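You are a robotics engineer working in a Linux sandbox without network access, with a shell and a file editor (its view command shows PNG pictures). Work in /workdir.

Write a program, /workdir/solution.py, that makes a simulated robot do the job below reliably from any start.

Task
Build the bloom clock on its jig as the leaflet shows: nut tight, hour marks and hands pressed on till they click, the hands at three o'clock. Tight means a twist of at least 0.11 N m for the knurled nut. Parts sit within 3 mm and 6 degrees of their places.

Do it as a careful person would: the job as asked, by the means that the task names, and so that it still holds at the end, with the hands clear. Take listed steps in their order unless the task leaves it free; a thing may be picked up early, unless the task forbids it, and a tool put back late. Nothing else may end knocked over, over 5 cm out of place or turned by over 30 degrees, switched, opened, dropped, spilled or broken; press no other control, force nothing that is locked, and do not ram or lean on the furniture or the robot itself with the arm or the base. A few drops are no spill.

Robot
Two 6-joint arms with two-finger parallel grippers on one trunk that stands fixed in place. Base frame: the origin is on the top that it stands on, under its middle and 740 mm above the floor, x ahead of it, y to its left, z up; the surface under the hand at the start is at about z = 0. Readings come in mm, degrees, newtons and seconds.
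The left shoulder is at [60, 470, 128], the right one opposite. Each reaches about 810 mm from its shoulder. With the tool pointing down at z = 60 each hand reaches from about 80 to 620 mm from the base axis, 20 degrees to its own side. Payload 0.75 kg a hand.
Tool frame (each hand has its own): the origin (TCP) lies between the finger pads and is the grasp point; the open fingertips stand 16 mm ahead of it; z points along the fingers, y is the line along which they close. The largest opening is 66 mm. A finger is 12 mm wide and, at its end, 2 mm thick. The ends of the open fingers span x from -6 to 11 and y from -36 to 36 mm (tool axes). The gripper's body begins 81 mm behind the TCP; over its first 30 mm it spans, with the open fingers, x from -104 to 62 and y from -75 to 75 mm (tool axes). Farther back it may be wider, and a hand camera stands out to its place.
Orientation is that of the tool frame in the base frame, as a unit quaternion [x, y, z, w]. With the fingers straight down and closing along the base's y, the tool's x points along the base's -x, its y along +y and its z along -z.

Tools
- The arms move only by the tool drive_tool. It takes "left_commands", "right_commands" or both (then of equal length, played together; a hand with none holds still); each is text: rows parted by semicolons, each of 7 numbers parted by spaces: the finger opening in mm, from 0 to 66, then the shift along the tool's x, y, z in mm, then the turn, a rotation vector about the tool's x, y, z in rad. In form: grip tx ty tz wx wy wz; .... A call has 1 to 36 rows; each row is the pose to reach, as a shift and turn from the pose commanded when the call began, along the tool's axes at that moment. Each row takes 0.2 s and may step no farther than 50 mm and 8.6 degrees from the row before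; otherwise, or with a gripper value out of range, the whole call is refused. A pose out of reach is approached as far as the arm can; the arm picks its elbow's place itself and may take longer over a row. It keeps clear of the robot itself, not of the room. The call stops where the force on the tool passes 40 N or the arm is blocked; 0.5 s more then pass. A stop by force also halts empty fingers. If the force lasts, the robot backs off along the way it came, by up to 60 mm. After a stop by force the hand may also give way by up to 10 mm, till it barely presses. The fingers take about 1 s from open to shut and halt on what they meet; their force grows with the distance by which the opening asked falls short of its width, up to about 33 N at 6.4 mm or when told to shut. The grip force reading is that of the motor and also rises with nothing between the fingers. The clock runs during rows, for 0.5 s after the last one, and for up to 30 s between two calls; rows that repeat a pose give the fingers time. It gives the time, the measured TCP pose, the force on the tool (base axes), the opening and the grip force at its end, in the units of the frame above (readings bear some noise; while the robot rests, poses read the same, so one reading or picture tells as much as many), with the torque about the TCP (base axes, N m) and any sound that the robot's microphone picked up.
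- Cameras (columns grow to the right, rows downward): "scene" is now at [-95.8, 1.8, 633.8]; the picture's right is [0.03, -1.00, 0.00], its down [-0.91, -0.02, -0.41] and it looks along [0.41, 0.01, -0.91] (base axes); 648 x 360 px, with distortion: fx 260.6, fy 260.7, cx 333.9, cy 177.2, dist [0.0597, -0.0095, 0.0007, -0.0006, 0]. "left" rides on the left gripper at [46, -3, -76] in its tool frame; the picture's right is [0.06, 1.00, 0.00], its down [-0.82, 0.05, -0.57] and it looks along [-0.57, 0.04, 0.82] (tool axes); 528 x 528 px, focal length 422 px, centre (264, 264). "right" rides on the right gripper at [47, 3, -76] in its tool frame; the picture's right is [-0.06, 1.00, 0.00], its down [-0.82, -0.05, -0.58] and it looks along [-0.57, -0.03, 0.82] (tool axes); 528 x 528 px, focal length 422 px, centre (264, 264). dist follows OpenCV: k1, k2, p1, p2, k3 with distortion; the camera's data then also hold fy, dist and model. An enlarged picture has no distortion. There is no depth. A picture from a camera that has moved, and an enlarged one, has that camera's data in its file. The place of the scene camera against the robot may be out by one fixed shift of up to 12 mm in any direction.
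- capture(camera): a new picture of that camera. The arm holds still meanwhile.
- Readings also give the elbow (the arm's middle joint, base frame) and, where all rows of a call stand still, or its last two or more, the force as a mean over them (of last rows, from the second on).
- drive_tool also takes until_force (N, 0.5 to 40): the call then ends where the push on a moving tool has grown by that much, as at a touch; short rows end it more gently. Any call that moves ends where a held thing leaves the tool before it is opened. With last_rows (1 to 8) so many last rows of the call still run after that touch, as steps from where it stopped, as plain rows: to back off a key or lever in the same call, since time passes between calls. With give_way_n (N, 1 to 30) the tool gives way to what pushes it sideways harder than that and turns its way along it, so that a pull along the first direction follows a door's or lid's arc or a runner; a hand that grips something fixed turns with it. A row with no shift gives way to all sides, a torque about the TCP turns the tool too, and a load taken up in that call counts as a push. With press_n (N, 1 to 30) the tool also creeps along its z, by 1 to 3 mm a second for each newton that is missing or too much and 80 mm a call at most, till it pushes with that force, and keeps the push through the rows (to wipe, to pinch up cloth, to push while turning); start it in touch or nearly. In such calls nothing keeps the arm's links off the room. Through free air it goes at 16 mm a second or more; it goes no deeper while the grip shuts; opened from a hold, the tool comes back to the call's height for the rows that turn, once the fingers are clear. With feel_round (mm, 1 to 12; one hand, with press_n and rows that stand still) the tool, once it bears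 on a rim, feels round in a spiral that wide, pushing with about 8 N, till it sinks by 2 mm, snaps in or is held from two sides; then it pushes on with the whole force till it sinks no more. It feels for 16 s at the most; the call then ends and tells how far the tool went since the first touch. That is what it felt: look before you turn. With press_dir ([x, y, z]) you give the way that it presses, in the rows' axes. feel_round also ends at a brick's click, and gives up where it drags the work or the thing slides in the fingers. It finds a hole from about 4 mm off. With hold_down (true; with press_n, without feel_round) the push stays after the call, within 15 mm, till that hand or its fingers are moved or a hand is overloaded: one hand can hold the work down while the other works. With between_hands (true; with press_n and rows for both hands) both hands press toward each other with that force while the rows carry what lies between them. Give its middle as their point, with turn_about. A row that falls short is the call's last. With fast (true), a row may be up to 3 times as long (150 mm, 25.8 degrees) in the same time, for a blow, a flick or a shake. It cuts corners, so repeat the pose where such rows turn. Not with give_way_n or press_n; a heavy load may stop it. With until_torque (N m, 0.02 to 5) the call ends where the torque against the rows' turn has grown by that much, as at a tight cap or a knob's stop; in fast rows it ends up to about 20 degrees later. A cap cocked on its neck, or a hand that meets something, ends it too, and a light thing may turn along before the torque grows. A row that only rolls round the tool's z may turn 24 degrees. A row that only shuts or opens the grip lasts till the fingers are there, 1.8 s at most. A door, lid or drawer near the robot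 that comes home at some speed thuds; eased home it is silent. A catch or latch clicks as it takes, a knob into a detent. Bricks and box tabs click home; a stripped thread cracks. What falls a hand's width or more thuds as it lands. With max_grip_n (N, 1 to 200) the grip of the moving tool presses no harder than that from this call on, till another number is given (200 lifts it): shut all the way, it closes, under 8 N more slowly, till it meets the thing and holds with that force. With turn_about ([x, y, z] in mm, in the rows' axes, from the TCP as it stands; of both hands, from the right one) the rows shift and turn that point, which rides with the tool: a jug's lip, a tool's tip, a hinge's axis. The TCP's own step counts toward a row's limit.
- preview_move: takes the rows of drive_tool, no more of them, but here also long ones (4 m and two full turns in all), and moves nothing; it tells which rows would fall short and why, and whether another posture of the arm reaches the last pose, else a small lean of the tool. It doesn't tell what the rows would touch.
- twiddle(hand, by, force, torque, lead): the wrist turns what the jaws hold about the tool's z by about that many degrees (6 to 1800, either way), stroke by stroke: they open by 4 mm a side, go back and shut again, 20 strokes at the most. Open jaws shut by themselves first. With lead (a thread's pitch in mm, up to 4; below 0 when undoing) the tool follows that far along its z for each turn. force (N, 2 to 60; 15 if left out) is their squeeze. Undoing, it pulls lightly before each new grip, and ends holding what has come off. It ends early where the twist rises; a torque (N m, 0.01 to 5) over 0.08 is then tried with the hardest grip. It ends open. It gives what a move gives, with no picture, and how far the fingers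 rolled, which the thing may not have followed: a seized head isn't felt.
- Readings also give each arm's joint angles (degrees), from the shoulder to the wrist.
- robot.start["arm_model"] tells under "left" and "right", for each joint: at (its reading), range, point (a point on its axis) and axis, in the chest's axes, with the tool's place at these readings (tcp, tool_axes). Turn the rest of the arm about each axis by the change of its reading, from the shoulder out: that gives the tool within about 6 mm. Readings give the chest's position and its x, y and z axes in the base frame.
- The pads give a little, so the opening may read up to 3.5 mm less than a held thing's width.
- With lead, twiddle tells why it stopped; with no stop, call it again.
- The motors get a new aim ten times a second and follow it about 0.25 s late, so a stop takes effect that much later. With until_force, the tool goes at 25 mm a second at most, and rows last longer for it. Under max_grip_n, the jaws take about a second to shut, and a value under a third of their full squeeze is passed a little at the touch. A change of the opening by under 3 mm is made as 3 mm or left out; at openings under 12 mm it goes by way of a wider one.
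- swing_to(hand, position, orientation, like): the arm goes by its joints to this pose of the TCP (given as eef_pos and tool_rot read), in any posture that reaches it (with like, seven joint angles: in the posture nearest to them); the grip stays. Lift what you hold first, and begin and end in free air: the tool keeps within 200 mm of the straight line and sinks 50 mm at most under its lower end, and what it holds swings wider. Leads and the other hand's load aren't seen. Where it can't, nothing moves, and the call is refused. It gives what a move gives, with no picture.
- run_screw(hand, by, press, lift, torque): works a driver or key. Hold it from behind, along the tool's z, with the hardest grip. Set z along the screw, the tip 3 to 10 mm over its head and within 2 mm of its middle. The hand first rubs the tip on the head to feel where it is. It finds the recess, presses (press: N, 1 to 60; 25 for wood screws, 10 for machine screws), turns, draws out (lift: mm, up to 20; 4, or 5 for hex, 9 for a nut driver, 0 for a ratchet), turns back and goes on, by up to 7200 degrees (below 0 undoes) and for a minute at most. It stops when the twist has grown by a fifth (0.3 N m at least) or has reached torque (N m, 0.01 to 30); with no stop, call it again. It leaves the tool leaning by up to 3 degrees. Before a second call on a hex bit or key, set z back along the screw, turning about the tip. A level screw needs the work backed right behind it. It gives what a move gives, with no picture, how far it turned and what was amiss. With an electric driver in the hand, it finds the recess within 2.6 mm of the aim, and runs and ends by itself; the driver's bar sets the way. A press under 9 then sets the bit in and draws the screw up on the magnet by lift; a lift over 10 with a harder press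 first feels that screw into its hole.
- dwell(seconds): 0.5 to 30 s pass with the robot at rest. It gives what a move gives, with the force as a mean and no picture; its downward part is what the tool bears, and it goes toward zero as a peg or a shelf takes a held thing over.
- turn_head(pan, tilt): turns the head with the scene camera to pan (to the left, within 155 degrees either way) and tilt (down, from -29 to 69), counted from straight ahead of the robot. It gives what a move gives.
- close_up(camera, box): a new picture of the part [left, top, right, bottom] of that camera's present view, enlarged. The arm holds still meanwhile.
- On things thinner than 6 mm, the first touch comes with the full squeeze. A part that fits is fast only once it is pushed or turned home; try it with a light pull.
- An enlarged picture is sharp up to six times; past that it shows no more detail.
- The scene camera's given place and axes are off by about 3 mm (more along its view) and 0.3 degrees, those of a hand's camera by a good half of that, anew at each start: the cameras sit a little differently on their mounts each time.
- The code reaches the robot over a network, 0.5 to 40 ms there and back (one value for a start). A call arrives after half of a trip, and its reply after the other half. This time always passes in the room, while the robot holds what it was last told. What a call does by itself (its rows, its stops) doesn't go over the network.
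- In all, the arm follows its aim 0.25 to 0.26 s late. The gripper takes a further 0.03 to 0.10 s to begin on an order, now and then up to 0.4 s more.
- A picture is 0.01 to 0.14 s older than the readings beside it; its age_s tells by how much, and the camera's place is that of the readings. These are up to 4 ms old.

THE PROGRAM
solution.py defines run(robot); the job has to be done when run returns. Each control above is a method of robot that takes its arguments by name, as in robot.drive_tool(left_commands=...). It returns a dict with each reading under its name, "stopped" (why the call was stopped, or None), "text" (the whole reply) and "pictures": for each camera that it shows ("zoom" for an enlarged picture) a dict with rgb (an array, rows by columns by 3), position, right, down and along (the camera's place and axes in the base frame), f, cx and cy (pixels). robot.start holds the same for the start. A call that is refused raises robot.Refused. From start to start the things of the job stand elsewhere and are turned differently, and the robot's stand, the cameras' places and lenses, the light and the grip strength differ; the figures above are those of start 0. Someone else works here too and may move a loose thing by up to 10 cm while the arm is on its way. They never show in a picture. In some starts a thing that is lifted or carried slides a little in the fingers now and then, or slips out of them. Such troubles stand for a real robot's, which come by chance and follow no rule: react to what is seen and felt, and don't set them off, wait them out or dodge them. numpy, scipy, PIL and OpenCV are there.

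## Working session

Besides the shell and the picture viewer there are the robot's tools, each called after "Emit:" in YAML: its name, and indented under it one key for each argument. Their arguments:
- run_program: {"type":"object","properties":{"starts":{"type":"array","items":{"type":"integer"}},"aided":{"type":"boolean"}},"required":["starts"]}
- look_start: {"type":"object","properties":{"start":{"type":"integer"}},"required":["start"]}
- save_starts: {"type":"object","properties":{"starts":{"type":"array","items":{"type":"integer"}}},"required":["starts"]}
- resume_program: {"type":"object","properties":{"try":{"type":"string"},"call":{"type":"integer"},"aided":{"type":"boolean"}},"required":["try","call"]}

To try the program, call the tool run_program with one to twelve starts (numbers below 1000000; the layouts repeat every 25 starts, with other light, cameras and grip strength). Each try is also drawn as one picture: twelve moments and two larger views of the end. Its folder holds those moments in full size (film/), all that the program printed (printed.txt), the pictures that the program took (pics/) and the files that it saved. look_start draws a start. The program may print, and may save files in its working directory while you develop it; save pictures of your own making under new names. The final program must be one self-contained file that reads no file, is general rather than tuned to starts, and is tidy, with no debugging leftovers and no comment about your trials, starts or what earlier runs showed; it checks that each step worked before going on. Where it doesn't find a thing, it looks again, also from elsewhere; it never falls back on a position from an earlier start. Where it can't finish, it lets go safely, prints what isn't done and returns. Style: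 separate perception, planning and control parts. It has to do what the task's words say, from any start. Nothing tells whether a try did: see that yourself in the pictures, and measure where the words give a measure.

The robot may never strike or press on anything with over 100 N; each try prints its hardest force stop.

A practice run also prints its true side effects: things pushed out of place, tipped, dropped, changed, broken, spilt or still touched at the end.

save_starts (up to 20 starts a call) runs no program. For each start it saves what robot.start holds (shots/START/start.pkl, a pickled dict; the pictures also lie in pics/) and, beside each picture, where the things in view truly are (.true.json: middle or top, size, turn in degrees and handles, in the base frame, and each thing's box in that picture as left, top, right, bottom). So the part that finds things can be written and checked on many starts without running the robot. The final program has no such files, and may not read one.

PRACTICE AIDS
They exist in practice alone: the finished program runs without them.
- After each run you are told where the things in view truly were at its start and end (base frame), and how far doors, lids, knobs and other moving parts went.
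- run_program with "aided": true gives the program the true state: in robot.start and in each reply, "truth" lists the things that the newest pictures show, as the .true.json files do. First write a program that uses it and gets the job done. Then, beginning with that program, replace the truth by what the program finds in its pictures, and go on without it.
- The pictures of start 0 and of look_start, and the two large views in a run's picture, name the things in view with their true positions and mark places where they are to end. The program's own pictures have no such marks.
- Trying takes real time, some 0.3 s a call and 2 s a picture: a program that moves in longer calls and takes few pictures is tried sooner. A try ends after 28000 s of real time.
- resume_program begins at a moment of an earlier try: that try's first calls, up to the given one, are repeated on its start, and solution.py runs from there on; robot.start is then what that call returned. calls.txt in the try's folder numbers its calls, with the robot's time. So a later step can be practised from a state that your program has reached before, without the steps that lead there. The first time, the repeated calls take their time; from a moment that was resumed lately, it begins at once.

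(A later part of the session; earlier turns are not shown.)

```bash
cd /workdir; cat src/l_transfer.py src/r_pair.py src/b_dims.py; cat exp/mh.py; cat tmp/mh.py
```

```text
# ======================================================================================
# Planning: grasps and transfers
# ======================================================================================

# How a part is to be taken: the tool's pose in the part's frame, and the fingers' opening on the way in.
Grasp = namedtuple("Grasp", "tool opening")
HOVER = 28.0
RELEASE = 8.0
# The ways in which a hand can lean to tip a part over.
TIPPINGS = [tool_turn(0, pitch) @ rot_x(roll) for pitch in range(-42, 50, 7) for roll in (-42, -33, 0, 33, 42)]


def round_corners(part):
    """Points on the edges of a part's round pieces."""
    return apply(part.frame, np.concatenate(bodies_of(part.kind)[:len(PIECES[part.kind])]))


def width_of(held):
    """How wide a part in the tool frame is between the fingers."""
    return np.ptp(round_corners(held)[:, 1])


def squared(held):
    """A round part in the tool frame, turned about its axis so that its y lies across the fingers."""
    if held.kind not in ROUND:
        return held
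    return Part(held.kind, held.frame @ pose(rotation=rot_z(heading(held.frame[1]) - 90)))


def spins_of(frame):
    """The turns about a levelled frame's axis at which the fingers close about level."""
    return range(0, 360, 15) if abs(frame[2, 2]) > 0.8 else (0, 180)


def equivalents(kind, frame):
    """The frames in which a part would sit the same."""
    spins = spins_of(frame) if kind in ROUND else range(0, 360, 90 if kind == "movement" else 360)
    return [frame @ pose(rotation=rot_z(spin)) for spin in spins]


def tool_on(kind, spin, pitch):
    """The tool's pose in a part's frame, with the fingertips as far down its sides as they may be."""
    grip, turn, slant = GRIPS[kind], tool_turn(spin, pitch), wrap(pitch, 180)
    if abs(slant) > 62:
        return pose(grip.middle * UP - turn @ (FINGERTIPS - 2 * UP), turn)
    aside = -2.6 if kind == "nut" and pitch == 0 else np.clip(-slant / 22, -2, 2)
    beyond = grip.middle - grip.lowest - (5 - abs(aside)) * abs(np.sin(np.radians(slant)))
    return pose((grip.middle + beyond * np.sign(turn[2, 2])) * UP - turn @ (FINGERTIPS + [aside, 0, 0]), turn)


def approach(tool):
    """The poses by which a hand comes to a grasp and leaves it."""
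    return [backed(tool, distance) for distance in (0, 10, HOVER)] + [shifted(tool, HOVER * UP)]


def hover_over(tool, rise):
    """A pose this much higher, and shifted so that the hand's camera sees past what it holds."""
    sight = tool[:3, :3] @ SIGHT
    away = unit(tool[:3, 0] * [-1, -1, 0])
    return shifted(tool, rise * UP + 21 * sight[2] ** 2 * away * (1 if sight @ away > -0.1 else -1))


def pose_cost(base, tool):
    """How awkward a tool pose is; infinite if it can't be had."""
    lean = angle_between(tool[:3, 2], -UP)
    joints = posture(base, tool) if lean < 61 else None
    return np.inf if joints is None else strain(joints) + (lean / 25) ** 2


def sight_cost(kind, spin):
    """A clock hand is best held with its blade aslant toward the camera, where it shows and hides nothing."""
    aslant = abs(wrap(spin))
    return 0 if kind not in BLADE_LENGTH or 105 <= aslant <= 150 else 2 if aslant in (0, 90) else np.inf


def room_cost(solids, base, tools, opening):
    """How cramped the first of some poses is; infinite if the hand can't be at each of them."""
    postures = [posture(base, tool) for tool in (shifted(tools[0], 5 * UP), *tools)]
    if any(joints is None for joints in postures):
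        return np.inf
    if any(clearance(solids, base, joints, opening + 2, None, 1) < 0.5 for joints in postures[1:]):
        return np.inf
    return 4 - clearance(solids, base, postures[0], opening + 12, None, 4)


def plan_seating(solids, base, held, seats, slack=0.0):
    """Of the seats, listed with a cost each, the best one for a part that is held so, and its whole cost."""
    back = inverse(held.frame)

    def room(seat):
        tool = shifted(seat @ back, slack * UP)
        tools = [tool, backed(tool, HOVER / 2), backed(tool, HOVER), hover_over(tool, 20 + GATES[held.kind][0][0])]
        return room_cost(solids, base, tools, width_of(held) + RELEASE)

    options = [(cost + pose_cost(base, frame @ back), frame) for cost, seat in seats for frame in equivalents(held.kind, seat)]
    return cheapest(by_cost(options, room))


def plan_grasps(solids, base, part, seats, final=True):
    """Ways to take a part, with their costs, so that it can be brought to one of the seats, final ones or not."""
    kind, frame = part
    steep = kind in MARKS and (tilt_of(frame) > 15 or any(tilt_of(seat) > 15 for _, seat in seats))
    pitches = range(-175, 181, 5) if steep else {sense * pitch for pitch in (0, 10, 18, 25, 32, 39, 46) for sense in (-1, 1)}
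    seatings = {}

    def rest_of_cost(option):
        spin, pitch, opening = option
        key = (pitch, 0 if kind in ROUND else spin)
        if key not in seatings:
            seatings[key] = plan_seating(solids, base, Part(kind, inverse(tool_on(kind, key[1], pitch))), seats)[0]
        if seatings[key] == np.inf:
            return np.inf
        return seatings[key] + room_cost(solids, base, approach(frame @ tool_on(kind, spin, pitch)), opening)

    poses = [(pose_cost(base, frame @ tool_on(kind, spin, pitch)) + (sight_cost(kind, spin) if final else 0), spin, pitch)
             for spin in spins_of(frame) for pitch in pitches]
    options = [(cost + extra, (spin, pitch, GRIPS[kind].width + gap))
               for cost, spin, pitch in poses for gap, extra in ((12, 0), (6, 2))]
    return ((cost, Grasp(tool_on(kind, spin, pitch), opening)) for cost, (spin, pitch, opening) in by_cost(options, rest_of_cost))


def upset(part):
    """How far a part that is let go so is from coming to stand upright."""
    fall = middle_of(part)[2] - corners_of(part)[:, 2].min()
    return tilt_of(part.frame) / 3 + fall / 2 + 20 * part.frame[2, 0] ** 4 * (part.kind in BLADE_LENGTH)


def plan_rough_grasps(solids, base, part):
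    """Any holds on a part for which there is room, with their costs; those by which it can be tipped upright come first."""
    corners, options = round_corners(part), []
    for yaw, pitch in product(range(0, 360, 10), (0, -15, 15, -30, 30, -41, 41, 48)):
        turn = tool_turn(yaw, pitch)
        across = (corners - middle_of(part)) @ turn[:, 1]
        tips = middle_of(part) + turn[:, 1] * (across.max() + across.min()) / 2
        tips[2] = corners[:, 2].min() + 0.3 * np.ptp(corners[:, 2]) + 4 * abs(np.sin(np.radians(pitch)))
        askew = abs(wrap(angle_between(turn[:, 1], part.frame[:3, 2]), 90))
        cost = askew / 2 + min(upset(Part(part.kind, pose(rotation=tipping @ turn.T) @ part.frame)) for tipping in TIPPINGS)
        for aside, gap in product((0, -2.5, 2.5, -4.5, 4.5), (9, 4.5)):
            tool = pose(tips - turn @ (FINGERTIPS + [aside, 0, 0]), turn)
            grasp = Grasp(inverse(part.frame) @ tool, np.ptp(across) + gap)
            options.append((cost + pose_cost(base, tool) + abs(aside) - gap / 3, grasp))
    solids = solids + part_solids(part)[len(PIECES[part.kind]):]
    return by_cost(options, lambda grasp: room_cost(solids, base, approach(part.frame @ grasp.tool), grasp.opening))


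def plan_tap(solids, base, top, opening):
    """The tool pose that sets the corners of both fingertips on a point."""
    tools = [pose(top - turn @ FINGER_CORNER, turn) for turn in (tool_turn(yaw, 8) for yaw in range(0, 360, 15))]
    options = [(pose_cost(base, tool), tool) for tool in tools]
    _, tool = cheapest(by_cost(options, lambda tool: room_cost(solids, base, approach(tool), opening)))
    if tool is None:
        raise Trouble("there is no room to press from above")
    return tool


def free_spots(things, eye, count):
    """Places on the table, well apart, that are roomy, handy for the right arm and in the scene camera's sight."""
    points = np.array(list(product(range(130, 471, 20), range(-430, 31, 20), [10.0])))
    points = points[np.linalg.norm((points - SHOULDER["right"])[:, :2], axis=1) > 250]
    room = np.min([thing.distance(points) for thing in things], 0)
    worth = np.minimum(room, 110) - 0.15 * np.abs(np.linalg.norm((points - SHOULDER["right"])[:, :2], axis=1) - 340)
    spots = []
    for index in np.argsort(-worth):
        apart = all(flat_distance(points[index], spot) > 90 for spot in spots)
        if len(spots) < count and apart and room[index] > 35 and in_sight(things, eye, points[index], 8):
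            spots.append(points[index] * [1, 1, 0])
    if not spots:
        raise Trouble("there is no free spot on the table")
    return spots


def ways_to_lay(kind, turns, height, things, eye):
    """A part with each of some turns, this high over each free spot of the table where it has room."""
    parts = [resting(kind, spot, height, turn) for spot in free_spots(things, eye, 3) for turn in turns]
    points = np.concatenate([part_balls(part)[:, :3] for part in parts])
    gaps = np.min([thing.distance(points) for thing in things], 0).reshape(len(parts), -1).min(1)
    return [part for part, gap in zip(parts, gaps) if gap > 10]


def ways_to_rest(kind, things, eye):
    """Ways to lay a part on the table so that it stays."""
    turns = [rot_z(way) for way in range(0, 360, 45 if kind in BLADE_LENGTH else 360)]
    return ways_to_lay(kind, turns + [rot_z(way) @ rot_y(90) for way in range(0, 360, 45) if kind in MARKS], 0, things, eye)


def ways_to_tip(held, things, eye):
    """Ways to let go of a part, as it is held, just over the table."""
    turns = [rot_z(way) @ tipping @ held.frame[:3, :3] for way in range(0, 360, 45) for tipping in TIPPINGS]
    return ways_to_lay(held.kind, turns, 1.5, things, eye)


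def plan_stopovers(bench, eye, base, kind, seats, without=()):
    """Ways to lay a part on the table from which an arm can take it on to one of the seats, with a cost each."""
    solids, parts = bench.solids(without), ways_to_rest(kind, bench.things(without), eye)
    stops = [(cheapest(plan_grasps(solids, base, part, seats))[0], part.frame) for part in parts]
    return [(cost, frame) for cost, frame in stops if cost < np.inf]


# ======================================================================================
# Control: carrying the face with both hands
# ======================================================================================

class Pair:
    """Carries the face level between the open fingers of both hands, which press lightly on its rim."""

    SQUEEZE = 7.0

    def __init__(self, rig):
        self.rig, self.bench, self.arms = rig, rig.bench, rig.arms
        self.frame = self.face = self.origin = self.bearings = None
        self.bite = self.gap = self.squeeze = 0.0

    def move(self, frame, gap=0.0, squeeze=SQUEEZE, stride=10.0):
        """Takes the frame that the hands stand round to a new pose, changing their gap and their squeeze on the way."""
        step = inverse(self.frame) @ frame
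        shares = gentle_shares(max(np.linalg.norm(step[:3, 3]) / stride, turn_size(step) / 2.5,
                                   abs(gap - self.gap) / 3, abs(squeeze - self.squeeze) / 2))
        aims = {}
        for side, arm in self.arms.items():
            postures, biases = [], []
            for share in (0, *shares):
                between = blend(self.frame, frame, share)
                apart, force = self.gap + share * (gap - self.gap), self.squeeze + share * (squeeze - self.squeeze)
                postures.append(joints_for(arm.base, between @ tool_at_rim(self.bearings[side], self.bite, apart)))
                if postures[-1] is None:
                    raise Trouble("a pose is out of reach")
                inward = -between[:3, :3] @ rot_z(self.bearings[side])[:, 0]
                biases.append(arm.bias_for(postures[-1], rim_point(self.bite), inward * force))
            aims[arm] = list(arm.aims_through(postures[1:], postures[0]) + np.array(biases[1:] + biases[-1:] * 2))
        self.frame, self.gap, self.squeeze = frame, gap, squeeze
        drive_together(aims)

    def look(self):
        """Notes the face's pose as the scene camera sees it, if it is about where it is thought to be."""
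        guess = self.face
        view = self.rig.cameras.close("scene", guess[:3, 3], 110)
        face = fit_face(view, search_face(view, guess, 8, face_variants(view, guess, np.arange(-4.5, 5, 1.5), (-4, 0, 4))), 5)
        trace("face", view, face, off=None if face is None else face[:3, 3] - guess[:3, 3], turn=None if face is None else turn_vector(face[:3, :3] @ guess[:3, :3].T), z=None if face is None else face[2, 3])
        if face is None:
            raise Trouble("the face is not where it should be")
        self.face = face

    def take(self, seat, deepest=10.0):
        """Closes both hands on the face's rim, with the fingertips no farther under it than this."""
        self.face = self.bench.face
        self.origin = pose(self.face[:3, 3], rot_z(heading(self.face[:3, 0])))
        self.bite, self.gap, self.squeeze = min(max(self.origin[2, 3] - FACE_THICKNESS - 3, 0), deepest), RIM_GAP, 0.0
        bases = {side: arm.base for side, arm in self.arms.items()}
        self.bearings = plan_rim_hold(self.bench.solids(face=False), bases, self.origin, seat, self.bite)
        self.frame = shifted(self.origin, 40 * UP)
        for side, arm in self.arms.items():
            arm.grip = RIM_OPENING
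            self.rig.travel(arm, posture(arm.base, self.frame @ tool_at_rim(self.bearings[side], self.bite, RIM_GAP)))
        self.look()
        if flat_distance(self.face[:3, 3], self.origin[:3, 3]) > 3:
            raise Trouble("the face has been moved")
        self.move(self.origin, RIM_GAP, 0)
        self.move(self.origin, 0, 0)
        self.move(self.origin)
        self.face = self.origin

    def carry(self, goal, stride=10.0):
        self.move(goal @ inverse(self.face) @ self.frame, stride=stride)
        self.face = goal

    def bring_to(self, goal, within, stride=10.0):
        """Moves the face till it is seen at a pose."""
        for _ in range(6):
            self.carry(goal, stride)
            self.look()
            if flat_distance(self.face[:3, 3], goal[:3, 3]) < within and turn_size(inverse(goal) @ self.face) < 1 + within / 2:
                return

    def lift(self, height):
        self.carry(shifted(self.face, (height - self.face[2, 3]) * UP))

    def let_go(self):
        self.move(self.frame, 0, 0)
        self.move(self.frame, RIM_GAP, 0)
        self.move(shifted(self.frame, 40 * UP), RIM_GAP, 0)

    def recover(self):
        """After a mishap, puts the face back where it was taken."""
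        if self.squeeze > 0:
            if flat_distance(self.face[:3, 3], self.origin[:3, 3]) > 5:
                self.lift(FACE_HEIGHT + 60)
                self.carry(shifted(self.origin, (FACE_HEIGHT + 60 - self.origin[2, 3]) * UP), 20)
            self.carry(self.origin)
            self.let_go()
# ======================================================================================
# Dimensions of the robot and of the kit
# ======================================================================================

SHOULDER = {"left": np.array([60.0, 470.0, 128.0]), "right": np.array([60.0, -470.0, 128.0])}
JOINT_SENSE = {"left": np.array([-1, 1, 1, -1, 1, -1]), "right": np.ones(6)}
UPPER_ARM = np.array([59.55, 0.0, 300.0])
FOREARM = 300.0
WRIST_TO_TCP = 200.0
# The ranges in which the joints are used; the elbow and the wrist always stay bent.
JOINT_LOW = np.array([-120, -90, 38, -110, 20, -172])
JOINT_HIGH = np.array([150, 66, 168, 110, 120, 172])
# The back of the right elbow has to stay on this side of the wall.
ELBOW_LEAST_Y = -542.0
WIDE_OPEN = 66.0
CAMERA_PLACE = {"left": np.array([46.44, -2.77, -76.1]), "right": np.array([46.44, 2.77, -76.1])}
FINGERTIP_Z = 16.0
FINGERTIPS, FINGER_CORNER = np.array([3.45, 0.0, FINGERTIP_Z]), np.array([-1.4, 0.0, FINGERTIP_Z])
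# Sections of a finger: height over its end, least and most x, inner and outer y beyond half the opening.
FINGER = np.array([[0, -1.6, 8.5, -0.2, 1.2], [70, -28, 27, 7, 30], [92, -20, 20, 7, 30]])
# The rest of a hand as boxes in its tool frame: rail, camera, bracket, wrist.
HAND_BOXES = [((-42, -78, -105), (30, 78, -74)), ((20, -14, -102), (62, 14, -74)),
              ((-106, -31, -148), (-30, 31, -92)), ((-45, -33, -235), (35, 33, -100))]
LINK_RADIUS = 40.0

# The part of the table on which the kit may lie.
BENCH_LOW, BENCH_HIGH = np.array([-10.0, -660.0]), np.array([680.0, 350.0])
LEAFLET_HALF_WIDTH, LEAFLET_HEIGHT, LEAFLET_LEAN = 215.0, 270.0, 33.0
BOARD_HALF, BOARD_TOP = (57.0, 92.5), 12.0
BOARD_POST = np.array([0.0, -74.5, 0.0])

# The jig's frame lies on the table under its middle, with x toward twelve o'clock.
JIG_RADIUS, JIG_TOP = 95.0, 12.0
JIG_SCREWS = np.array([[0, 62.1, 13.0], [0, -62.1, 13.0]])
POST_CIRCLE, POST_RADIUS, POST_TOP = 84.0, 5.0, 58.8
# The jig is screwed to the bench. In its frame: the wall, and the next work place with the corner of its leaflet.
WALL_Y, NEIGHBOUR_Y, NEIGHBOUR_LEAFLET = -541.0, 400.0, np.array([165.0, 455.0, 0.0])
NEST_OUTER, NEST_INNER, NEST_GAP, NEST_FLOOR, NEST_TOP = 33.9, 28.75, 14.2, 40.0, 48.5

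FACE_RADIUS = 90.0
FACE_THICKNESS = 6.0
FACE_REST_RADIUS, FACE_REST_TOP = 48.0, 45.0
# The face's frame lies in its painted side, with x toward twelve o'clock.
HOUR_HOLES = np.array([[74 * np.cos(hour * np.pi / 6), -74 * np.sin(hour * np.pi / 6), 0] for hour in range(12)])
RING_RADII = {"large mark": (4.4, 6.0), "small mark": (2.9, 4.5)}
HOUR_SIZE = ["small mark" if hour % 3 else "large mark" for hour in range(12)]

# How pink the painting is near the rim, every half hour from twelve on, as on the leaflet.
PINKNESS = np.array([0, 0, 1, 1, 1, 1, 1, 8, 3, 3, 7, 9, 7, 0, 1, 0, 2, 4, 6, 3, 0, 1, 0, 0])

# A part's frame lies in the middle of its foot, with z up its axis; a clock hand points along x.
Part = namedtuple("Part", "kind frame")
# The round pieces of each part, as (radius, height) of their edges from the foot up.
PIECES = {
    "small mark": [[(1.7, 0), (2.7, 1), (2.7, 5)], [(6.5, 5), (6.5, 12.8), (5.3, 14)]],
    "large mark": [[(3.2, 0), (4.2, 1), (4.2, 5)], [(9.5, 5), (9.5, 12.8), (8.3, 14)]],
    "washer": [[(12.7, 0), (13, 0.3), (13, 2.7), (12.7, 3)]],
    "nut": [[(10.5, 0), (11, 0.5), (11, 8.5), (10.5, 9)]],
    "hour hand": [[(6.97, 0), (6.97, 7.55), (6.53, 8)]],
    "minute hand": [[(6.97, 0), (6.97, 7.55), (6.53, 8)]],
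    "movement": [[(4, 16), (4, 32.7), (3, 34.7)], [(2.5, 34.7), (2.5, 42.6), (1.9, 43.3)], [(1.5, 43.3), (1.5, 49.3), (0.9, 50)]],
}
BORE = {"washer": 4.45, "nut": 4.33, "hour hand": 2.69, "minute hand": 1.67}
NUT_COUNTERSINK = 5.39  # on its underside
BLADE_LENGTH = {"hour hand": 47.0, "minute hand": 66.0}
BLADE_HALF_WIDTH = {"hour hand": 5.45, "minute hand": 4.0}
KIT = {"movement": 1, "washer": 1, "nut": 1, "mark": 12, "hand": 2}
MARKS = ("small mark", "large mark")
ROUND = (*MARKS, "washer", "nut")
PRESSED = (*MARKS, *BLADE_LENGTH)
# Where a part is gripped: its width there, the height of that piece's middle, how far down the fingertips
# may reach, and the squeeze.
Grip = namedtuple("Grip", "width middle lowest squeeze")
GRIPS = {"small mark": Grip(13, 9.5, 6.8, 200), "large mark": Grip(19, 9.5, 6.8, 200), "washer": Grip(26, 1.5, 0.7, 6),
         "nut": Grip(22, 4.5, 2.2, 200), "hour hand": Grip(14, 4, 2.6, 200), "minute hand": Grip(14, 4, 2.6, 200),
         "movement": Grip(8, 25, 20, 200)}
CASE_HALF, CASE_TOP = 28.0, 16.0
CASE_BOX = np.array([(-CASE_HALF, -CASE_HALF, 0), (CASE_HALF, CASE_HALF, CASE_TOP)])
MARK_PIN = 5.0
# The heights over its seat at which a part meets something that it has to slip into or onto, and how true it must be there.
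GATES = {"small mark": [(5.0, 0.35)], "large mark": [(5.0, 0.35)], "movement": [(8.5, 0.35)], "washer": [(34.0, 1.0), (18.7, 0.4)],
         "nut": [(25.0, 1.0), (9.7, 0.4)], "hour hand": [(15.0, 0.6), (8.3, 0.3)], "minute hand": [(7.0, 0.3)]}
# How high over its seat a part comes to rest before it is pressed or screwed on.
LOOSE_HEIGHT = {"small mark": 1.0, "large mark": 1.0, "movement": 0.0, "washer": 0.0, "nut": 6.1, "hour hand": 1.0, "minute hand": 1.0}
# The heights of the seats over the movement's foot.
SEAT_HEIGHT = {"washer": 16.0, "nut": 25.0, "hour hand": 35.0, "minute hand": 43.3}
FACE_HEIGHT = NEST_FLOOR + 25.0
NUT_TWIST, THREAD_PITCH = 0.22, 1.0
WASHER_REST = 21.0
_reaches=Arm.reaches
def _rl(self,tool):
    ok=_reaches(self,tool)
    if flat_distance(tool[:3, 3], self.base[:3, 3]) <= 260:
        j=joints_for(self.base,tool); rd=tool_pose(self.stated_base,self.aim_for(j))
        Q=apply(rd,box_skin((-42,-78,-105),(42,78,-26),6)); k=np.hypot(*(Q[:,:2]-self.stated_base[:2,3]).T).min()
        trace('reaches',None,None,ok=ok,keep=k,tcp=tool[:3,3],read=rd[:3,3],z=rd[:3,2],q=j,aim=self.aim_for(j))
    return ok
Arm.reaches=_rl
_call=Link.call
def _cl(self,name,**a):
    r=_call(self,name,**a)
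    if name=='preview_move': open('trace.txt','a').write('   '+r['text'].replace('\n',' / ')[:600]+'\n')
    return r
Link.call=_cl
def job(robot):
    rig,stage=begin(robot,make); J=rig.extra['job']
    if stage is None: carried_out(J,'finding the kit',J.find_kit)
    a=rig.arms['right']; trace('cal',None,None,base=a.base[:3,3],off=a.offsets)
    seats=[(0,pose([*rig.bench.jig[:2,3],83.3]))]
    for k in range(2):
        if worked('bring',lambda:J.supply.bring('minute hand',seats)): break
        J.recover()
    J.supply.empty_hands(); rig.make_way()
exec(open('/workdir/exp/dev.py').read())
B,S=loadck('057_23','finding the kit')
base=S['right']['base']; eye=np.array([-95,0,633.])
part=Part('minute hand',pose([164.07,-518.7,0],rot_z(55))); B.loose=[p for p in B.loose if p.kind!='minute hand']+[part]
seats=[(0,pose([358,-111,83.3]))]
def rad(t): return flat_distance(t[:3,3],base[:3,3])
def show(name,gs,n=12):
    print(name)
    for c,g in islice(gs,n):
        t=part.frame@g.tool; j=posture(base,t)
        h=posture(base,backed(t,HOVER)); up=raised(base,h,130)
        print(round(c,1),round(g.opening,1),'z',t[:3,2],j.round(),'r',round(rad(t),1),[round(rad(tool_pose(base,q))) for q in np.linspace(h,up,5)],'clear',round(clearance(B.solids([part]),base,j,g.opening+2),1))
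t=time.time()
show('final',plan_grasps(B.solids([part]),base,part,seats))
stops=plan_stopovers(B,eye,base,part.kind,seats,[part])
show('relay',plan_grasps(B.solids([part]),base,part,stops,final=False))
show('rough',plan_rough_grasps(B.solids([part]),base,part))
print(time.time()-t)
tag,v,res,kw,arms=pickle.load(open('runs/057_start23/v004.pkl','rb')); v=asview(v)
im=drawn(v,Part(*res)); dots(im,v.project(circle(103,0,180)+[60,-470,0]),(255,0,0),2); dots(im,v.project(circle(103,20,180)+[60,-470,0]),(0,255,0),2); sheet([im],1)
```

```bash
cd /workdir; cat src/s_job.py src/t_run.py; cat exp/main.py exp/trace.py
```

```text
# ======================================================================================
# The job
# ======================================================================================

class Supply:
    """Finds the loose parts and gets them into the right hand."""

    def __init__(self, rig, hands):
        self.rig, self.bench, self.hands, self.hand = rig, rig.bench, hands, hands[0]

    @property
    def eye(self):
        return self.rig.cameras.present("scene").eye

    def examined(self, part):
        """A loose part as it is known from a close look; None if nothing is made out there."""
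        if self.bench.is_examined(part):
            return part
        hand = self.hand if flat_distance(part.frame[:3, 3], self.hand.arm.base[:3, 3]) < 660 else self.hands[1]
        found = hand.examine(part)
        self.bench.replace(part, found)
        return found

    def surveyed(self, kind):
        """What the scene camera takes for parts of a kind; what seems to be of another size comes last."""
        self.rig.survey()
        return sorted((part for part in self.bench.loose if family(part.kind) == family(kind)), key=lambda part: part.kind != kind)

    def searched(self, kind):
        """What the hands' cameras, going over the bench, take for further parts of a kind."""
        for y, x in product((-200, -380, -20, 160, -520), (150, 330, 480)):
            hand = self.hands[y > 100]
            if hand.look_at(np.array([x, y, 70.0]), 240, best_pitch=30):
                view = overhead([self.rig.cameras.whole(hand.side)], BENCH_LOW, BENCH_HIGH, 1.5)
                found = [part for part in find_parts(view, self.bench) if family(part.kind) == family(kind)]
                trace("search", None, None, at=[x, y], n=len(found))
                yield from (part for part in found if flat_distance(part.frame[:3, 3], view.eye) < view.eye[2]
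                            and not any(same_part(part, known) for known in self.bench.loose))

    def relay(self, part, seats):
        """Lays a part that can't go straight to a seat where it can; tells whether that was possible."""
        stops = plan_stopovers(self.bench, self.eye, self.hand.arm.base, part.kind, seats, [part])
        for hand in self.hands:
            if hand.pick(part, plan_grasps(self.bench.solids([part]), hand.arm.base, part, stops, final=False)):
                hand.measure_held()
                hand.set_down(stops)
                return True
        return False

    def move_aside(self, part):
        """Takes a part in any way and lays it on a free spot, as upright as may be; tells whether that was possible."""
        for hand in self.hands:
            if hand.pick(part, plan_rough_grasps(self.bench.solids([part]), hand.arm.base, part)):
                trace("aside", None, None, p=part.frame[:3, 3], axis=part.frame[:3, 2])
                self.put_away(hand)
                return True
        return False

    def make_room(self, part):
        """Moves an awkward part aside, or else one of its neighbours; tells whether that was possible."""
        near = sorted(self.bench.loose, key=lambda other: flat_distance(middle_of(other), middle_of(part)))
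        near = (self.examined(other) for other in near if flat_distance(middle_of(other), middle_of(part)) < 75)
        return any(other is not None and self.move_aside(other) for other in near)

    def take(self, kind, seats):
        """Picks a part up, or else lays one more handily."""
        for look in (self.surveyed, self.surveyed, self.searched):
            awkward = []
            for part in map(self.examined, look(kind)):
                if part is not None and part.kind == kind:
                    if self.hand.pick(part, plan_grasps(self.bench.solids([part]), self.hand.arm.base, part, seats)):
                        self.hand.measure_held()
                        return
                    awkward.append(part)
                    trace("awkward", None, None, p=part.frame[:3, 3], axis=part.frame[:3, 2])
                    if look == self.searched:
                        break
            if any(self.relay(part, seats) for part in awkward) or any(self.make_room(part) for part in awkward):
                return
        raise Trouble(f"no {kind} can be taken")

    def bring(self, kind, seats):
        """Gets a part into the hand and over one of some seats, and tells which."""
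        hand = self.hand
        for _ in range(8):
            if hand.held is None:
                self.take(kind, seats)
            if hand.held is not None and hand.held.kind == kind and hand.seat_among(seats) is not None:
                seat = hand.hover(seats)
                if hand.measure_held():
                    return seat
            elif hand.held is not None:
                self.put_away(hand)
        raise Trouble(f"the {kind} can't be brought to its place")

    def put_away(self, hand):
        """Lays a held part on a free spot: so that it stays, best of all upright, or else tipped as far upright as may be."""
        things = self.bench.things()
        seats = [(tilt_of(part.frame) / 15, part.frame) for part in ways_to_rest(hand.held.kind, things, self.eye)]
        if hand.seat_among(seats) is None:
            seats = [(upset(part), part.frame) for part in ways_to_tip(hand.held, things, self.eye)]
        hand.set_down(seats)

    def empty_hands(self):
        for hand in self.hands:
            if hand.held is not None:
                self.put_away(hand)

    def recover(self):
        for hand in self.hands:
            hand.recover()
            if hand.held is not None:
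                try:
                    hand.measure_held()
                except Trouble:
                    self.put_away(hand)
            if hand.held is not None and hand is not self.hand:
                self.put_away(hand)


class Job:
    """The steps of the leaflet. Each can be begun anew after a mishap."""

    def __init__(self, robot):
        self.rig = Rig(robot)
        self.bench, self.cameras = self.rig.bench, self.rig.cameras
        self.hand, self.pair = Hand(self.rig, "right"), Pair(self.rig)
        self.supply = Supply(self.rig, [self.hand, Hand(self.rig, "left")])
        self.movement = None
        self.tight = False
        self.clicks = None  # how many had been heard before a part was set in that is not home yet

    def steps(self):
        marks = [(f"{size} {number + 1}", partial(self.fit_mark, size))
                 for size in ("large mark", "small mark") for number in range(HOUR_SIZE.count(size))]
        return [("finding the kit", self.find_kit), ("movement", self.fit_movement),
                ("washer", self.fit_washer), ("face", self.fit_face), ("nut", self.fit_nut),
                ("screwing the nut down", partial(self.screw_nut, 1.4)), ("tightening the nut", self.tighten_nut),
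                ("measuring the face", self.measure_face), *marks, ("hour hand", partial(self.fit_hand, "hour hand", 3)),
                ("minute hand", partial(self.fit_hand, "minute hand", 12)), ("looking the clock over", self.look_over)]

    def recover(self):
        self.pair.recover()
        self.supply.recover()

    def find_kit(self):
        """Surveys the bench, and measures the jig closely."""
        bench = self.bench
        self.rig.set_up()
        if not self.hand.look_at(apply(bench.jig, 52 * UP), 200):
            raise Trouble("there is no place from which to look at the jig")
        view = self.hand.close_view(apply(bench.jig, 30 * UP), 110)
        jig, share, _ = fit_outline([view], jig_outline, bench.jig, (2, 2, 0.5, 0, 0, 1), (3, 1.5, 0.8, 0.4))
        trace("jig", view, jig, d=jig[:3, 3] - bench.jig[:3, 3], share=share)
        if share < 0.5:
            raise Trouble("the jig is not where it was seen")
        bench.jig = jig

    def bring_to_shaft(self, kind, turn):
        """Lets a part down over the movement's shaft; gives its seat."""
        seat = self.supply.bring(kind, [(0, pose(apply(self.movement, SEAT_HEIGHT[kind] * UP), turn))])
        self.movement = locate_shaft(self.hand.close_view(apply(self.movement, 38 * UP), 20), self.movement, SEAT_HEIGHT[kind])
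        seat = pose(apply(self.movement, SEAT_HEIGHT[kind] * UP), seat[:3, :3])
        self.hand.lower(seat)
        return seat

    def leave(self, seat, within):
        """Lets go of a part that is not pressed on, and makes sure that it lies in its seat."""
        part = Part(self.hand.let_go().kind, seat)
        view = self.hand.view_of(part, 6)
        seen = measure_part(view, [part], 4)
        trace("left", view, seen, part=part)
        if seen is None or flat_distance(seen.frame[:3, 3], seat[:3, 3]) > within:
            raise Trouble(f"the {part.kind} does not lie in its place")
        self.bench.fitted.append(seen)

    def fit_movement(self):
        seat = self.supply.bring("movement", [(0, pose([*self.bench.jig[:2, 3], NEST_FLOOR], self.bench.jig[:3, :3]))])
        self.hand.lower(seat)
        self.leave(seat, 2.5)
        self.movement = self.bench.fitted[-1].frame

    def fit_washer(self):
        self.leave(self.bring_to_shaft("washer", np.eye(3)), 2.5)

    def fit_face(self):
        pair, bench = self.pair, self.bench
        self.rig.survey()
        self.rig.find_face()
        shaft = locate_shaft(self.cameras.close("scene", apply(self.movement, 35 * UP), 30), self.movement, FACE_HEIGHT - NEST_FLOOR)
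        seat = pose([*shaft[:2, 3], FACE_HEIGHT], bench.jig[:3, :3])
        pair.take(seat)
        pair.lift(FACE_HEIGHT + 60)
        pair.bring_to(shifted(seat, 60 * UP), 5, 20)
        pair.bring_to(shifted(seat, 32 * UP), 0.8)
        pair.bring_to(shifted(seat, 17.5 * UP), 0.5, 4)
        pair.carry(shifted(seat, -1.5 * UP), 3)
        pair.let_go()
        pair.look()
        bench.face = pair.face
        if np.linalg.norm(pair.face[:3, 3] - seat[:3, 3]) > 2.5 or turn_size(inverse(seat) @ pair.face) > 3.5:
            raise Trouble("the face does not lie in its place")
        bench.face = pose([*pair.face[:2, 3], FACE_HEIGHT], rot_z(heading(pair.face[:3, 0])))

    def fit_nut(self):
        self.leave(shifted(self.bring_to_shaft("nut", np.eye(3)), LOOSE_HEIGHT["nut"] * UP), 3.0)

    def screw_nut(self, gap=-np.inf):
        """Screws the nut down till it is tight, or till no more than a gap is left under it."""
        hand, fitted, seat = self.hand, self.bench.fitted, self.movement @ pose(SEAT_HEIGHT["nut"] * UP)
        hand.stand_over(fitted[-1], -150)
        for _ in range(14):
            fitted[-1], self.tight = hand.turn_nut(fitted[-1], seat)
            if self.tight or fitted[-1].frame[2, 3] < seat[2, 3] + gap:
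                hand.draw_back()
                return
        raise Trouble("the nut does not come down")

    def square_face(self):
        """Turns the face square on its shaft, with the nut eased if it is tight."""
        hand, pair, bench = self.hand, self.pair, self.bench
        if self.tight:
            hand.stand_over(bench.fitted[-1], 90)
            bench.fitted[-1], self.tight = hand.undo_nut(bench.fitted[-1]), False
            hand.draw_back()
            self.rig.find_face()
        seat = pose(bench.face[:3, 3], bench.jig[:3, :3])
        pair.take(seat, deepest=-1.0)
        pair.bring_to(seat, 1.0)
        pair.let_go()

    def tighten_nut(self):
        """Tightens the nut on the face, which has to be square before and after."""
        for _ in range(8):
            self.rig.find_face()
            trace("square", None, None, yaw=heading(self.bench.face[:3, 0]) - heading(self.bench.jig[:3, 0]))
            if angle_between(self.bench.face[:3, 0], self.bench.jig[:3, 0]) > (3.0 if self.tight else 2.0):
                self.square_face()
            elif self.tight:
                return
            else:
                self.screw_nut()
        raise Trouble("the face can't be fixed square")

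    def measure_face(self):
        """Measures the face anew now that it is fixed, and the arm against it."""
        self.rig.make_way()
        self.rig.calibrate_scene([FACE_HEIGHT])
        self.rig.calibrate(self.hand.arm, 5)
        trace("face", None, None, p=self.bench.face[:3, 3], yaw=heading(self.bench.face[:3, 0]), m=self.movement[:3, 3])
        self.movement = pose([*self.bench.face[:2, 3], NEST_FLOOR], self.movement[:3, :3])

    def set_in(self, seat, clicks):
        """Presses the held part into its seat, as hard as the grip allows, and lets go of it."""
        hand = self.hand
        try:
            hand.press_in(seat, clicks)
        except Stopped:
            if hand.height_over(seat) > 3:
                raise
        trace("pushed", None, None, off=hand.part.frame[:3, 3] - seat[:3, 3], clicks=self.rig.link.clicks - clicks)
        self.bench.fitted.append(Part(hand.held.kind, seat))
        self.clicks = clicks
        hand.let_go(pressed=True)

    def press_home(self):
        """Presses from above on the part that was set in last, if it has not clicked yet or has come out again."""
        hand, part = self.hand, self.bench.fitted[-1]
        if self.rig.link.clicks <= self.clicks:
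            seen = hand.see_seated(part)
            if seen is None or off_the_hour(seen, part.frame) > 2.5:
                self.bench.fitted.pop()
                self.clicks = None
                if seen is not None:
                    hand.pick(seen, plan_grasps(self.bench.solids(), hand.arm.base, seen, [(0, part.frame)]))
                raise Trouble(f"the {part.kind} has not stayed in its place")
            hand.tap(seen, self.clicks)
        if self.rig.link.clicks <= self.clicks:
            raise Trouble(f"the {part.kind} does not click")
        self.clicks = None

    def fit_mark(self, size):
        if self.clicks is None:
            face = self.bench.face
            holes = {hour: face @ pose(HOUR_HOLES[hour] - MARK_PIN * UP) for hour in range(12) if HOUR_SIZE[hour] == size}
            free = [hole for hole in holes.values() if not any(same_part(Part(size, hole), part) for part in self.bench.fitted)]
            seat = self.supply.bring(size, [(0, hole) for hole in free])
            hour = min(holes, key=lambda hour: flat_distance(holes[hour][:3, 3], seat[:3, 3]))
            hole = locate_hole(self.hand.close_view(apply(face, HOUR_HOLES[hour]), 14), face, hour)
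            trace("hole", None, None, hour=hour, d=hole - apply(face, HOUR_HOLES[hour]), pitch=angle_between(self.hand.held.frame[:3, 2], -UP))
            seat, clicks = pose(hole - MARK_PIN * UP, seat[:3, :3]), self.rig.link.clicks
            self.hand.lower(seat)
            self.set_in(seat, clicks)
        self.press_home()

    def fit_hand(self, kind, hour):
        if self.clicks is None:
            twelve, clicks = heading(self.bench.face[:3, 0] + self.bench.jig[:3, 0]), self.rig.link.clicks
            self.set_in(self.bring_to_shaft(kind, rot_z(twelve - 30 * hour)), clicks)
        self.press_home()

    def look_over(self):
        """Takes both arms clear, and makes sure that each mark and each hand is to be seen in its place."""
        self.rig.make_way()
        view = self.cameras.close("scene", self.bench.face[:3, 3], 105)
        for part in (part for part in self.bench.fitted if part.kind in PRESSED):
            seen = measure_seated(view, part)
            trace("over", view if part is self.bench.fitted[-1] else None, seen, part=part)
            seen = seen or self.hand.see_seated(part)
            if seen is None or off_the_hour(seen, part.frame) > 5:
                raise Trouble(f"a {part.kind} is not to be seen in its place")
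        self.rig.make_way()


TRIES = 8


def worked(name, action):
    """Does something, and tells whether it went through; prints what went wrong."""
    try:
        action()
    except (Trouble, ArithmeticError, LookupError, RuntimeError, TypeError, ValueError, cv2.error) as trouble:
        print(f"{name}: {trouble}")
        trace("TROUBLE", None, None, why=why(trouble))
        return False
    return True


def carried_out(job, name, step):
    """Tries a step till it is done, getting clear after each mishap; tells whether it is done."""
    for _ in range(TRIES):
        if worked(name, step):
            checkpoint(name)
            return True
        any(worked("getting clear", job.recover) for _ in range(3))
    return False


def run(robot):
    job = Job(robot)
    steps = job.steps()
    while steps and carried_out(job, *steps[0]):
        steps.pop(0)
    if steps:
        worked("letting go", job.supply.empty_hands)
        worked("parking", job.rig.make_way)
        print("Not done:", ", ".join(name for name, _ in steps))
    else:
        print("The clock is built.")
def make(robot):
    J=Job(robot); J.rig.extra=dict(hand=J.hand,lefthand=J.supply.hands[1],pair=J.pair,job=J); return J.rig
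def why(t):
    import traceback
    return str(t) if isinstance(t,Trouble) else 'Error '+traceback.format_exc()
def job(robot):
    rig,stage=begin(robot,make); J=rig.extra['job']; steps=J.steps(); names=[n for n,_ in steps]
    at=0 if stage is None else names.index(stage)+1
    for name,step in steps[at:]:
        if name in SKIP: continue
        if not carried_out(J,name,step):
            print('FAILED at',name); trace('FAILED',None,None)
            if not GO_ON: return
        if name==STOP: break
    rig.make_way(); print('done')
SKIP=[]; STOP=None; GO_ON=False
_print=print
def print(*a):
    if a and ': ' not in str(a[0]): _print(*a)


import pickle,time,os,glob
np.set_printoptions(precision=2, suppress=True, linewidth=200)
_T=[]; _R=[None]; LOG=[]
def small(v):
    d=dict(v.__dict__); d['rgb']=np.clip(d['rgb'],0,255).astype(np.uint8); d['channels']={}; return d
def now():
    return max(a.reply['time'] for a in _R[0].arms.values()) if _R[0] else 0
def trace(tag,view,result,**kw):
    n=len(_T); _T.append(tag); txt=f'{n:3d} t={now():.0f} {tag}'
    kw={k:(tuple(v) if isinstance(v,Part) else v) for k,v in kw.items()}
    if isinstance(result,Part):
        txt+=f' {result.kind} {result.frame[:3,3]} tilt {angle_between(result.frame[:3,2],UP):.1f} {LOG}'
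        if 'part' in kw: d=inverse(kw['part'][1])@result.frame; txt+=f' d={result.frame[:3,3]-kw["part"][1][:3,3]} {turn_vector(d[:3,:3])}'
    elif view is not None and 'part' in kw: txt+=f' NONE {kw["part"][0]} {kw["part"][1][:3,3]} {LOG}'
    txt+=''.join(f' {k}={np.round(np.array(v,float),2) if not isinstance(v,str) else v}' for k,v in kw.items() if k!='part' and np.size(v)<13)
    open('trace.txt','a').write(txt.replace('np.float64','')+'\n')
    if view is not None:
        pickle.dump((tag,small(view),tuple(result) if isinstance(result,Part) else result,kw,{s:(a.tool,a.opening) for s,a in _R[0].arms.items()}),open(f'v{n:03d}.pkl','wb'))
_drive=drive_together
def drive_together(aims,**o):
    try: _drive(aims,**o)
    finally:
        for self,rows in aims.items():
            r=self.reply; extra=[l for l in r['text'].split('\n') if not l.startswith(('left','right','time','chest','head')) or 'out of reach' in l]
            P_,A_=joint_axes(self.stated_base,self.read); F_=np.array(r[self.side+'_wrist_force']); tau=-((np.cross(self.stated[:3,3]-P_,F_)/1000+r[self.side+'_ft_torque'])*A_).sum(1)
            open('tau.txt','a').write(' '.join(f'{x:.3f}' for x in (r['time'],self.side=='right',*tau,*(self.aim-self.aim_for(self.joints)),*self.joints))+'\n')
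            open('drive.txt','a').write(f"{r['time']:.1f} {self.side[0]} n={len(rows)} {self.tool[:3,3]} q={self.joints.round(1)} F={np.array(r[self.side+'_wrist_force'])} op={self.opening} gf={r[self.side+'_grasp_force']} {r['stopped'] or ''} {extra or ''}\n")
_settle=Arm.settle
def _slog(self,point,target,within,*a,**k):
    t=self.reply['time']; ok=False
    try: _settle(self,point,target,within,*a,**k); ok=True
    finally: trace('settle',None,None,ok=ok,secs=self.reply['time']-t,miss=target-apply(self.tool,point))
Arm.settle=_slog
class _Proxy:
    def __init__(s,robot): s._r=robot; s.start=robot.start; s.Refused=robot.Refused; s.calls=0; s.last_time=0; s.timed_call=0
    def __getattr__(s,name):
        f=getattr(s._r,name)
        def call(*a,**k):
            s.calls+=1; r=f(*a,**k)
            if 'time' in r: s.last_time=r['time']; s.timed_call=s.calls
            return r
        return call
def _plain(x):
    if isinstance(x,tuple) and hasattr(x,'_fields'): return ('@'+type(x).__name__,[_plain(v) for v in x],id(x))
    if isinstance(x,list): return [_plain(v) for v in x]
    if isinstance(x,dict): return {k:_plain(v) for k,v in x.items()}
    return x
def _fancy(x,memo):
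    if isinstance(x,tuple) and x and isinstance(x[0],str) and x[0][:1]=='@':
        if x[2] not in memo: memo[x[2]]=globals()[x[0][1:]](*[_fancy(v,memo) for v in x[1]])
        return memo[x[2]]
    if isinstance(x,list): return [_fancy(v,memo) for v in x]
    if isinstance(x,dict): return {k:_fancy(v,memo) for k,v in x.items()}
    return x
def _holders(rig): return dict(cal=rig.calibration,bench=rig.bench,cams=rig.cameras,rig=rig,**rig.arms,**getattr(rig,'extra',{}))
def checkpoint(name):
    rig=_R[0]; rob=rig.link.robot; ok=(np.ndarray,list,dict,tuple,float,int,str,bool,type(None))
    r=rob.dwell(seconds=0.5)
    state={k:{n:_plain(v) for n,v in o.__dict__.items() if isinstance(v,ok) and n not in('arms','extra')} for k,o in _holders(rig).items()}
    run=os.path.basename(os.getcwd())
    pickle.dump(dict(name=name,start=dict(rob.start),calls=rob.calls,time=r['time'],n=len(_T),state=state),open(f'/workdir/ckpt/{run}_{rob.calls}_{r["time"]:.1f}.pkl','wb'))
    open('trace.txt','a').write(f'== checkpoint {name} call {rob.calls} t={r["time"]:.1f}\n')
def begin(robot,make=None):
    rob=_Proxy(robot); t=robot.start['time']; ck=None
    if t>1:
        s=os.getcwd().split('_')[-1]; s=[p for p in os.path.basename(os.getcwd()).split('_') if p.startswith('start')][0]
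        fs=sorted(glob.glob(f'/workdir/ckpt/*_{s}_*.pkl'),key=lambda f:abs(float(f[:-4].split('_')[-1])-t))
        ck=pickle.load(open(fs[0],'rb')); rob.start=ck['start']; rob.calls=ck['calls']; _T.extend([0]*ck['n']); print('resumed',fs[0],t)
    rig=(make or Rig)(rob); _R[0]=rig
    if ck:
        memo={}
        for k,o in _holders(rig).items(): o.__dict__.update(_fancy(ck['state'].get(k,{}),memo))
        for a in rig.arms.values(): a.take(robot.start)
    return rig,ck and ck['name']

def run(robot):
    import traceback
    try: job(robot)
    except Exception: open('trace.txt','a').write(traceback.format_exc()); print('EXC')
```

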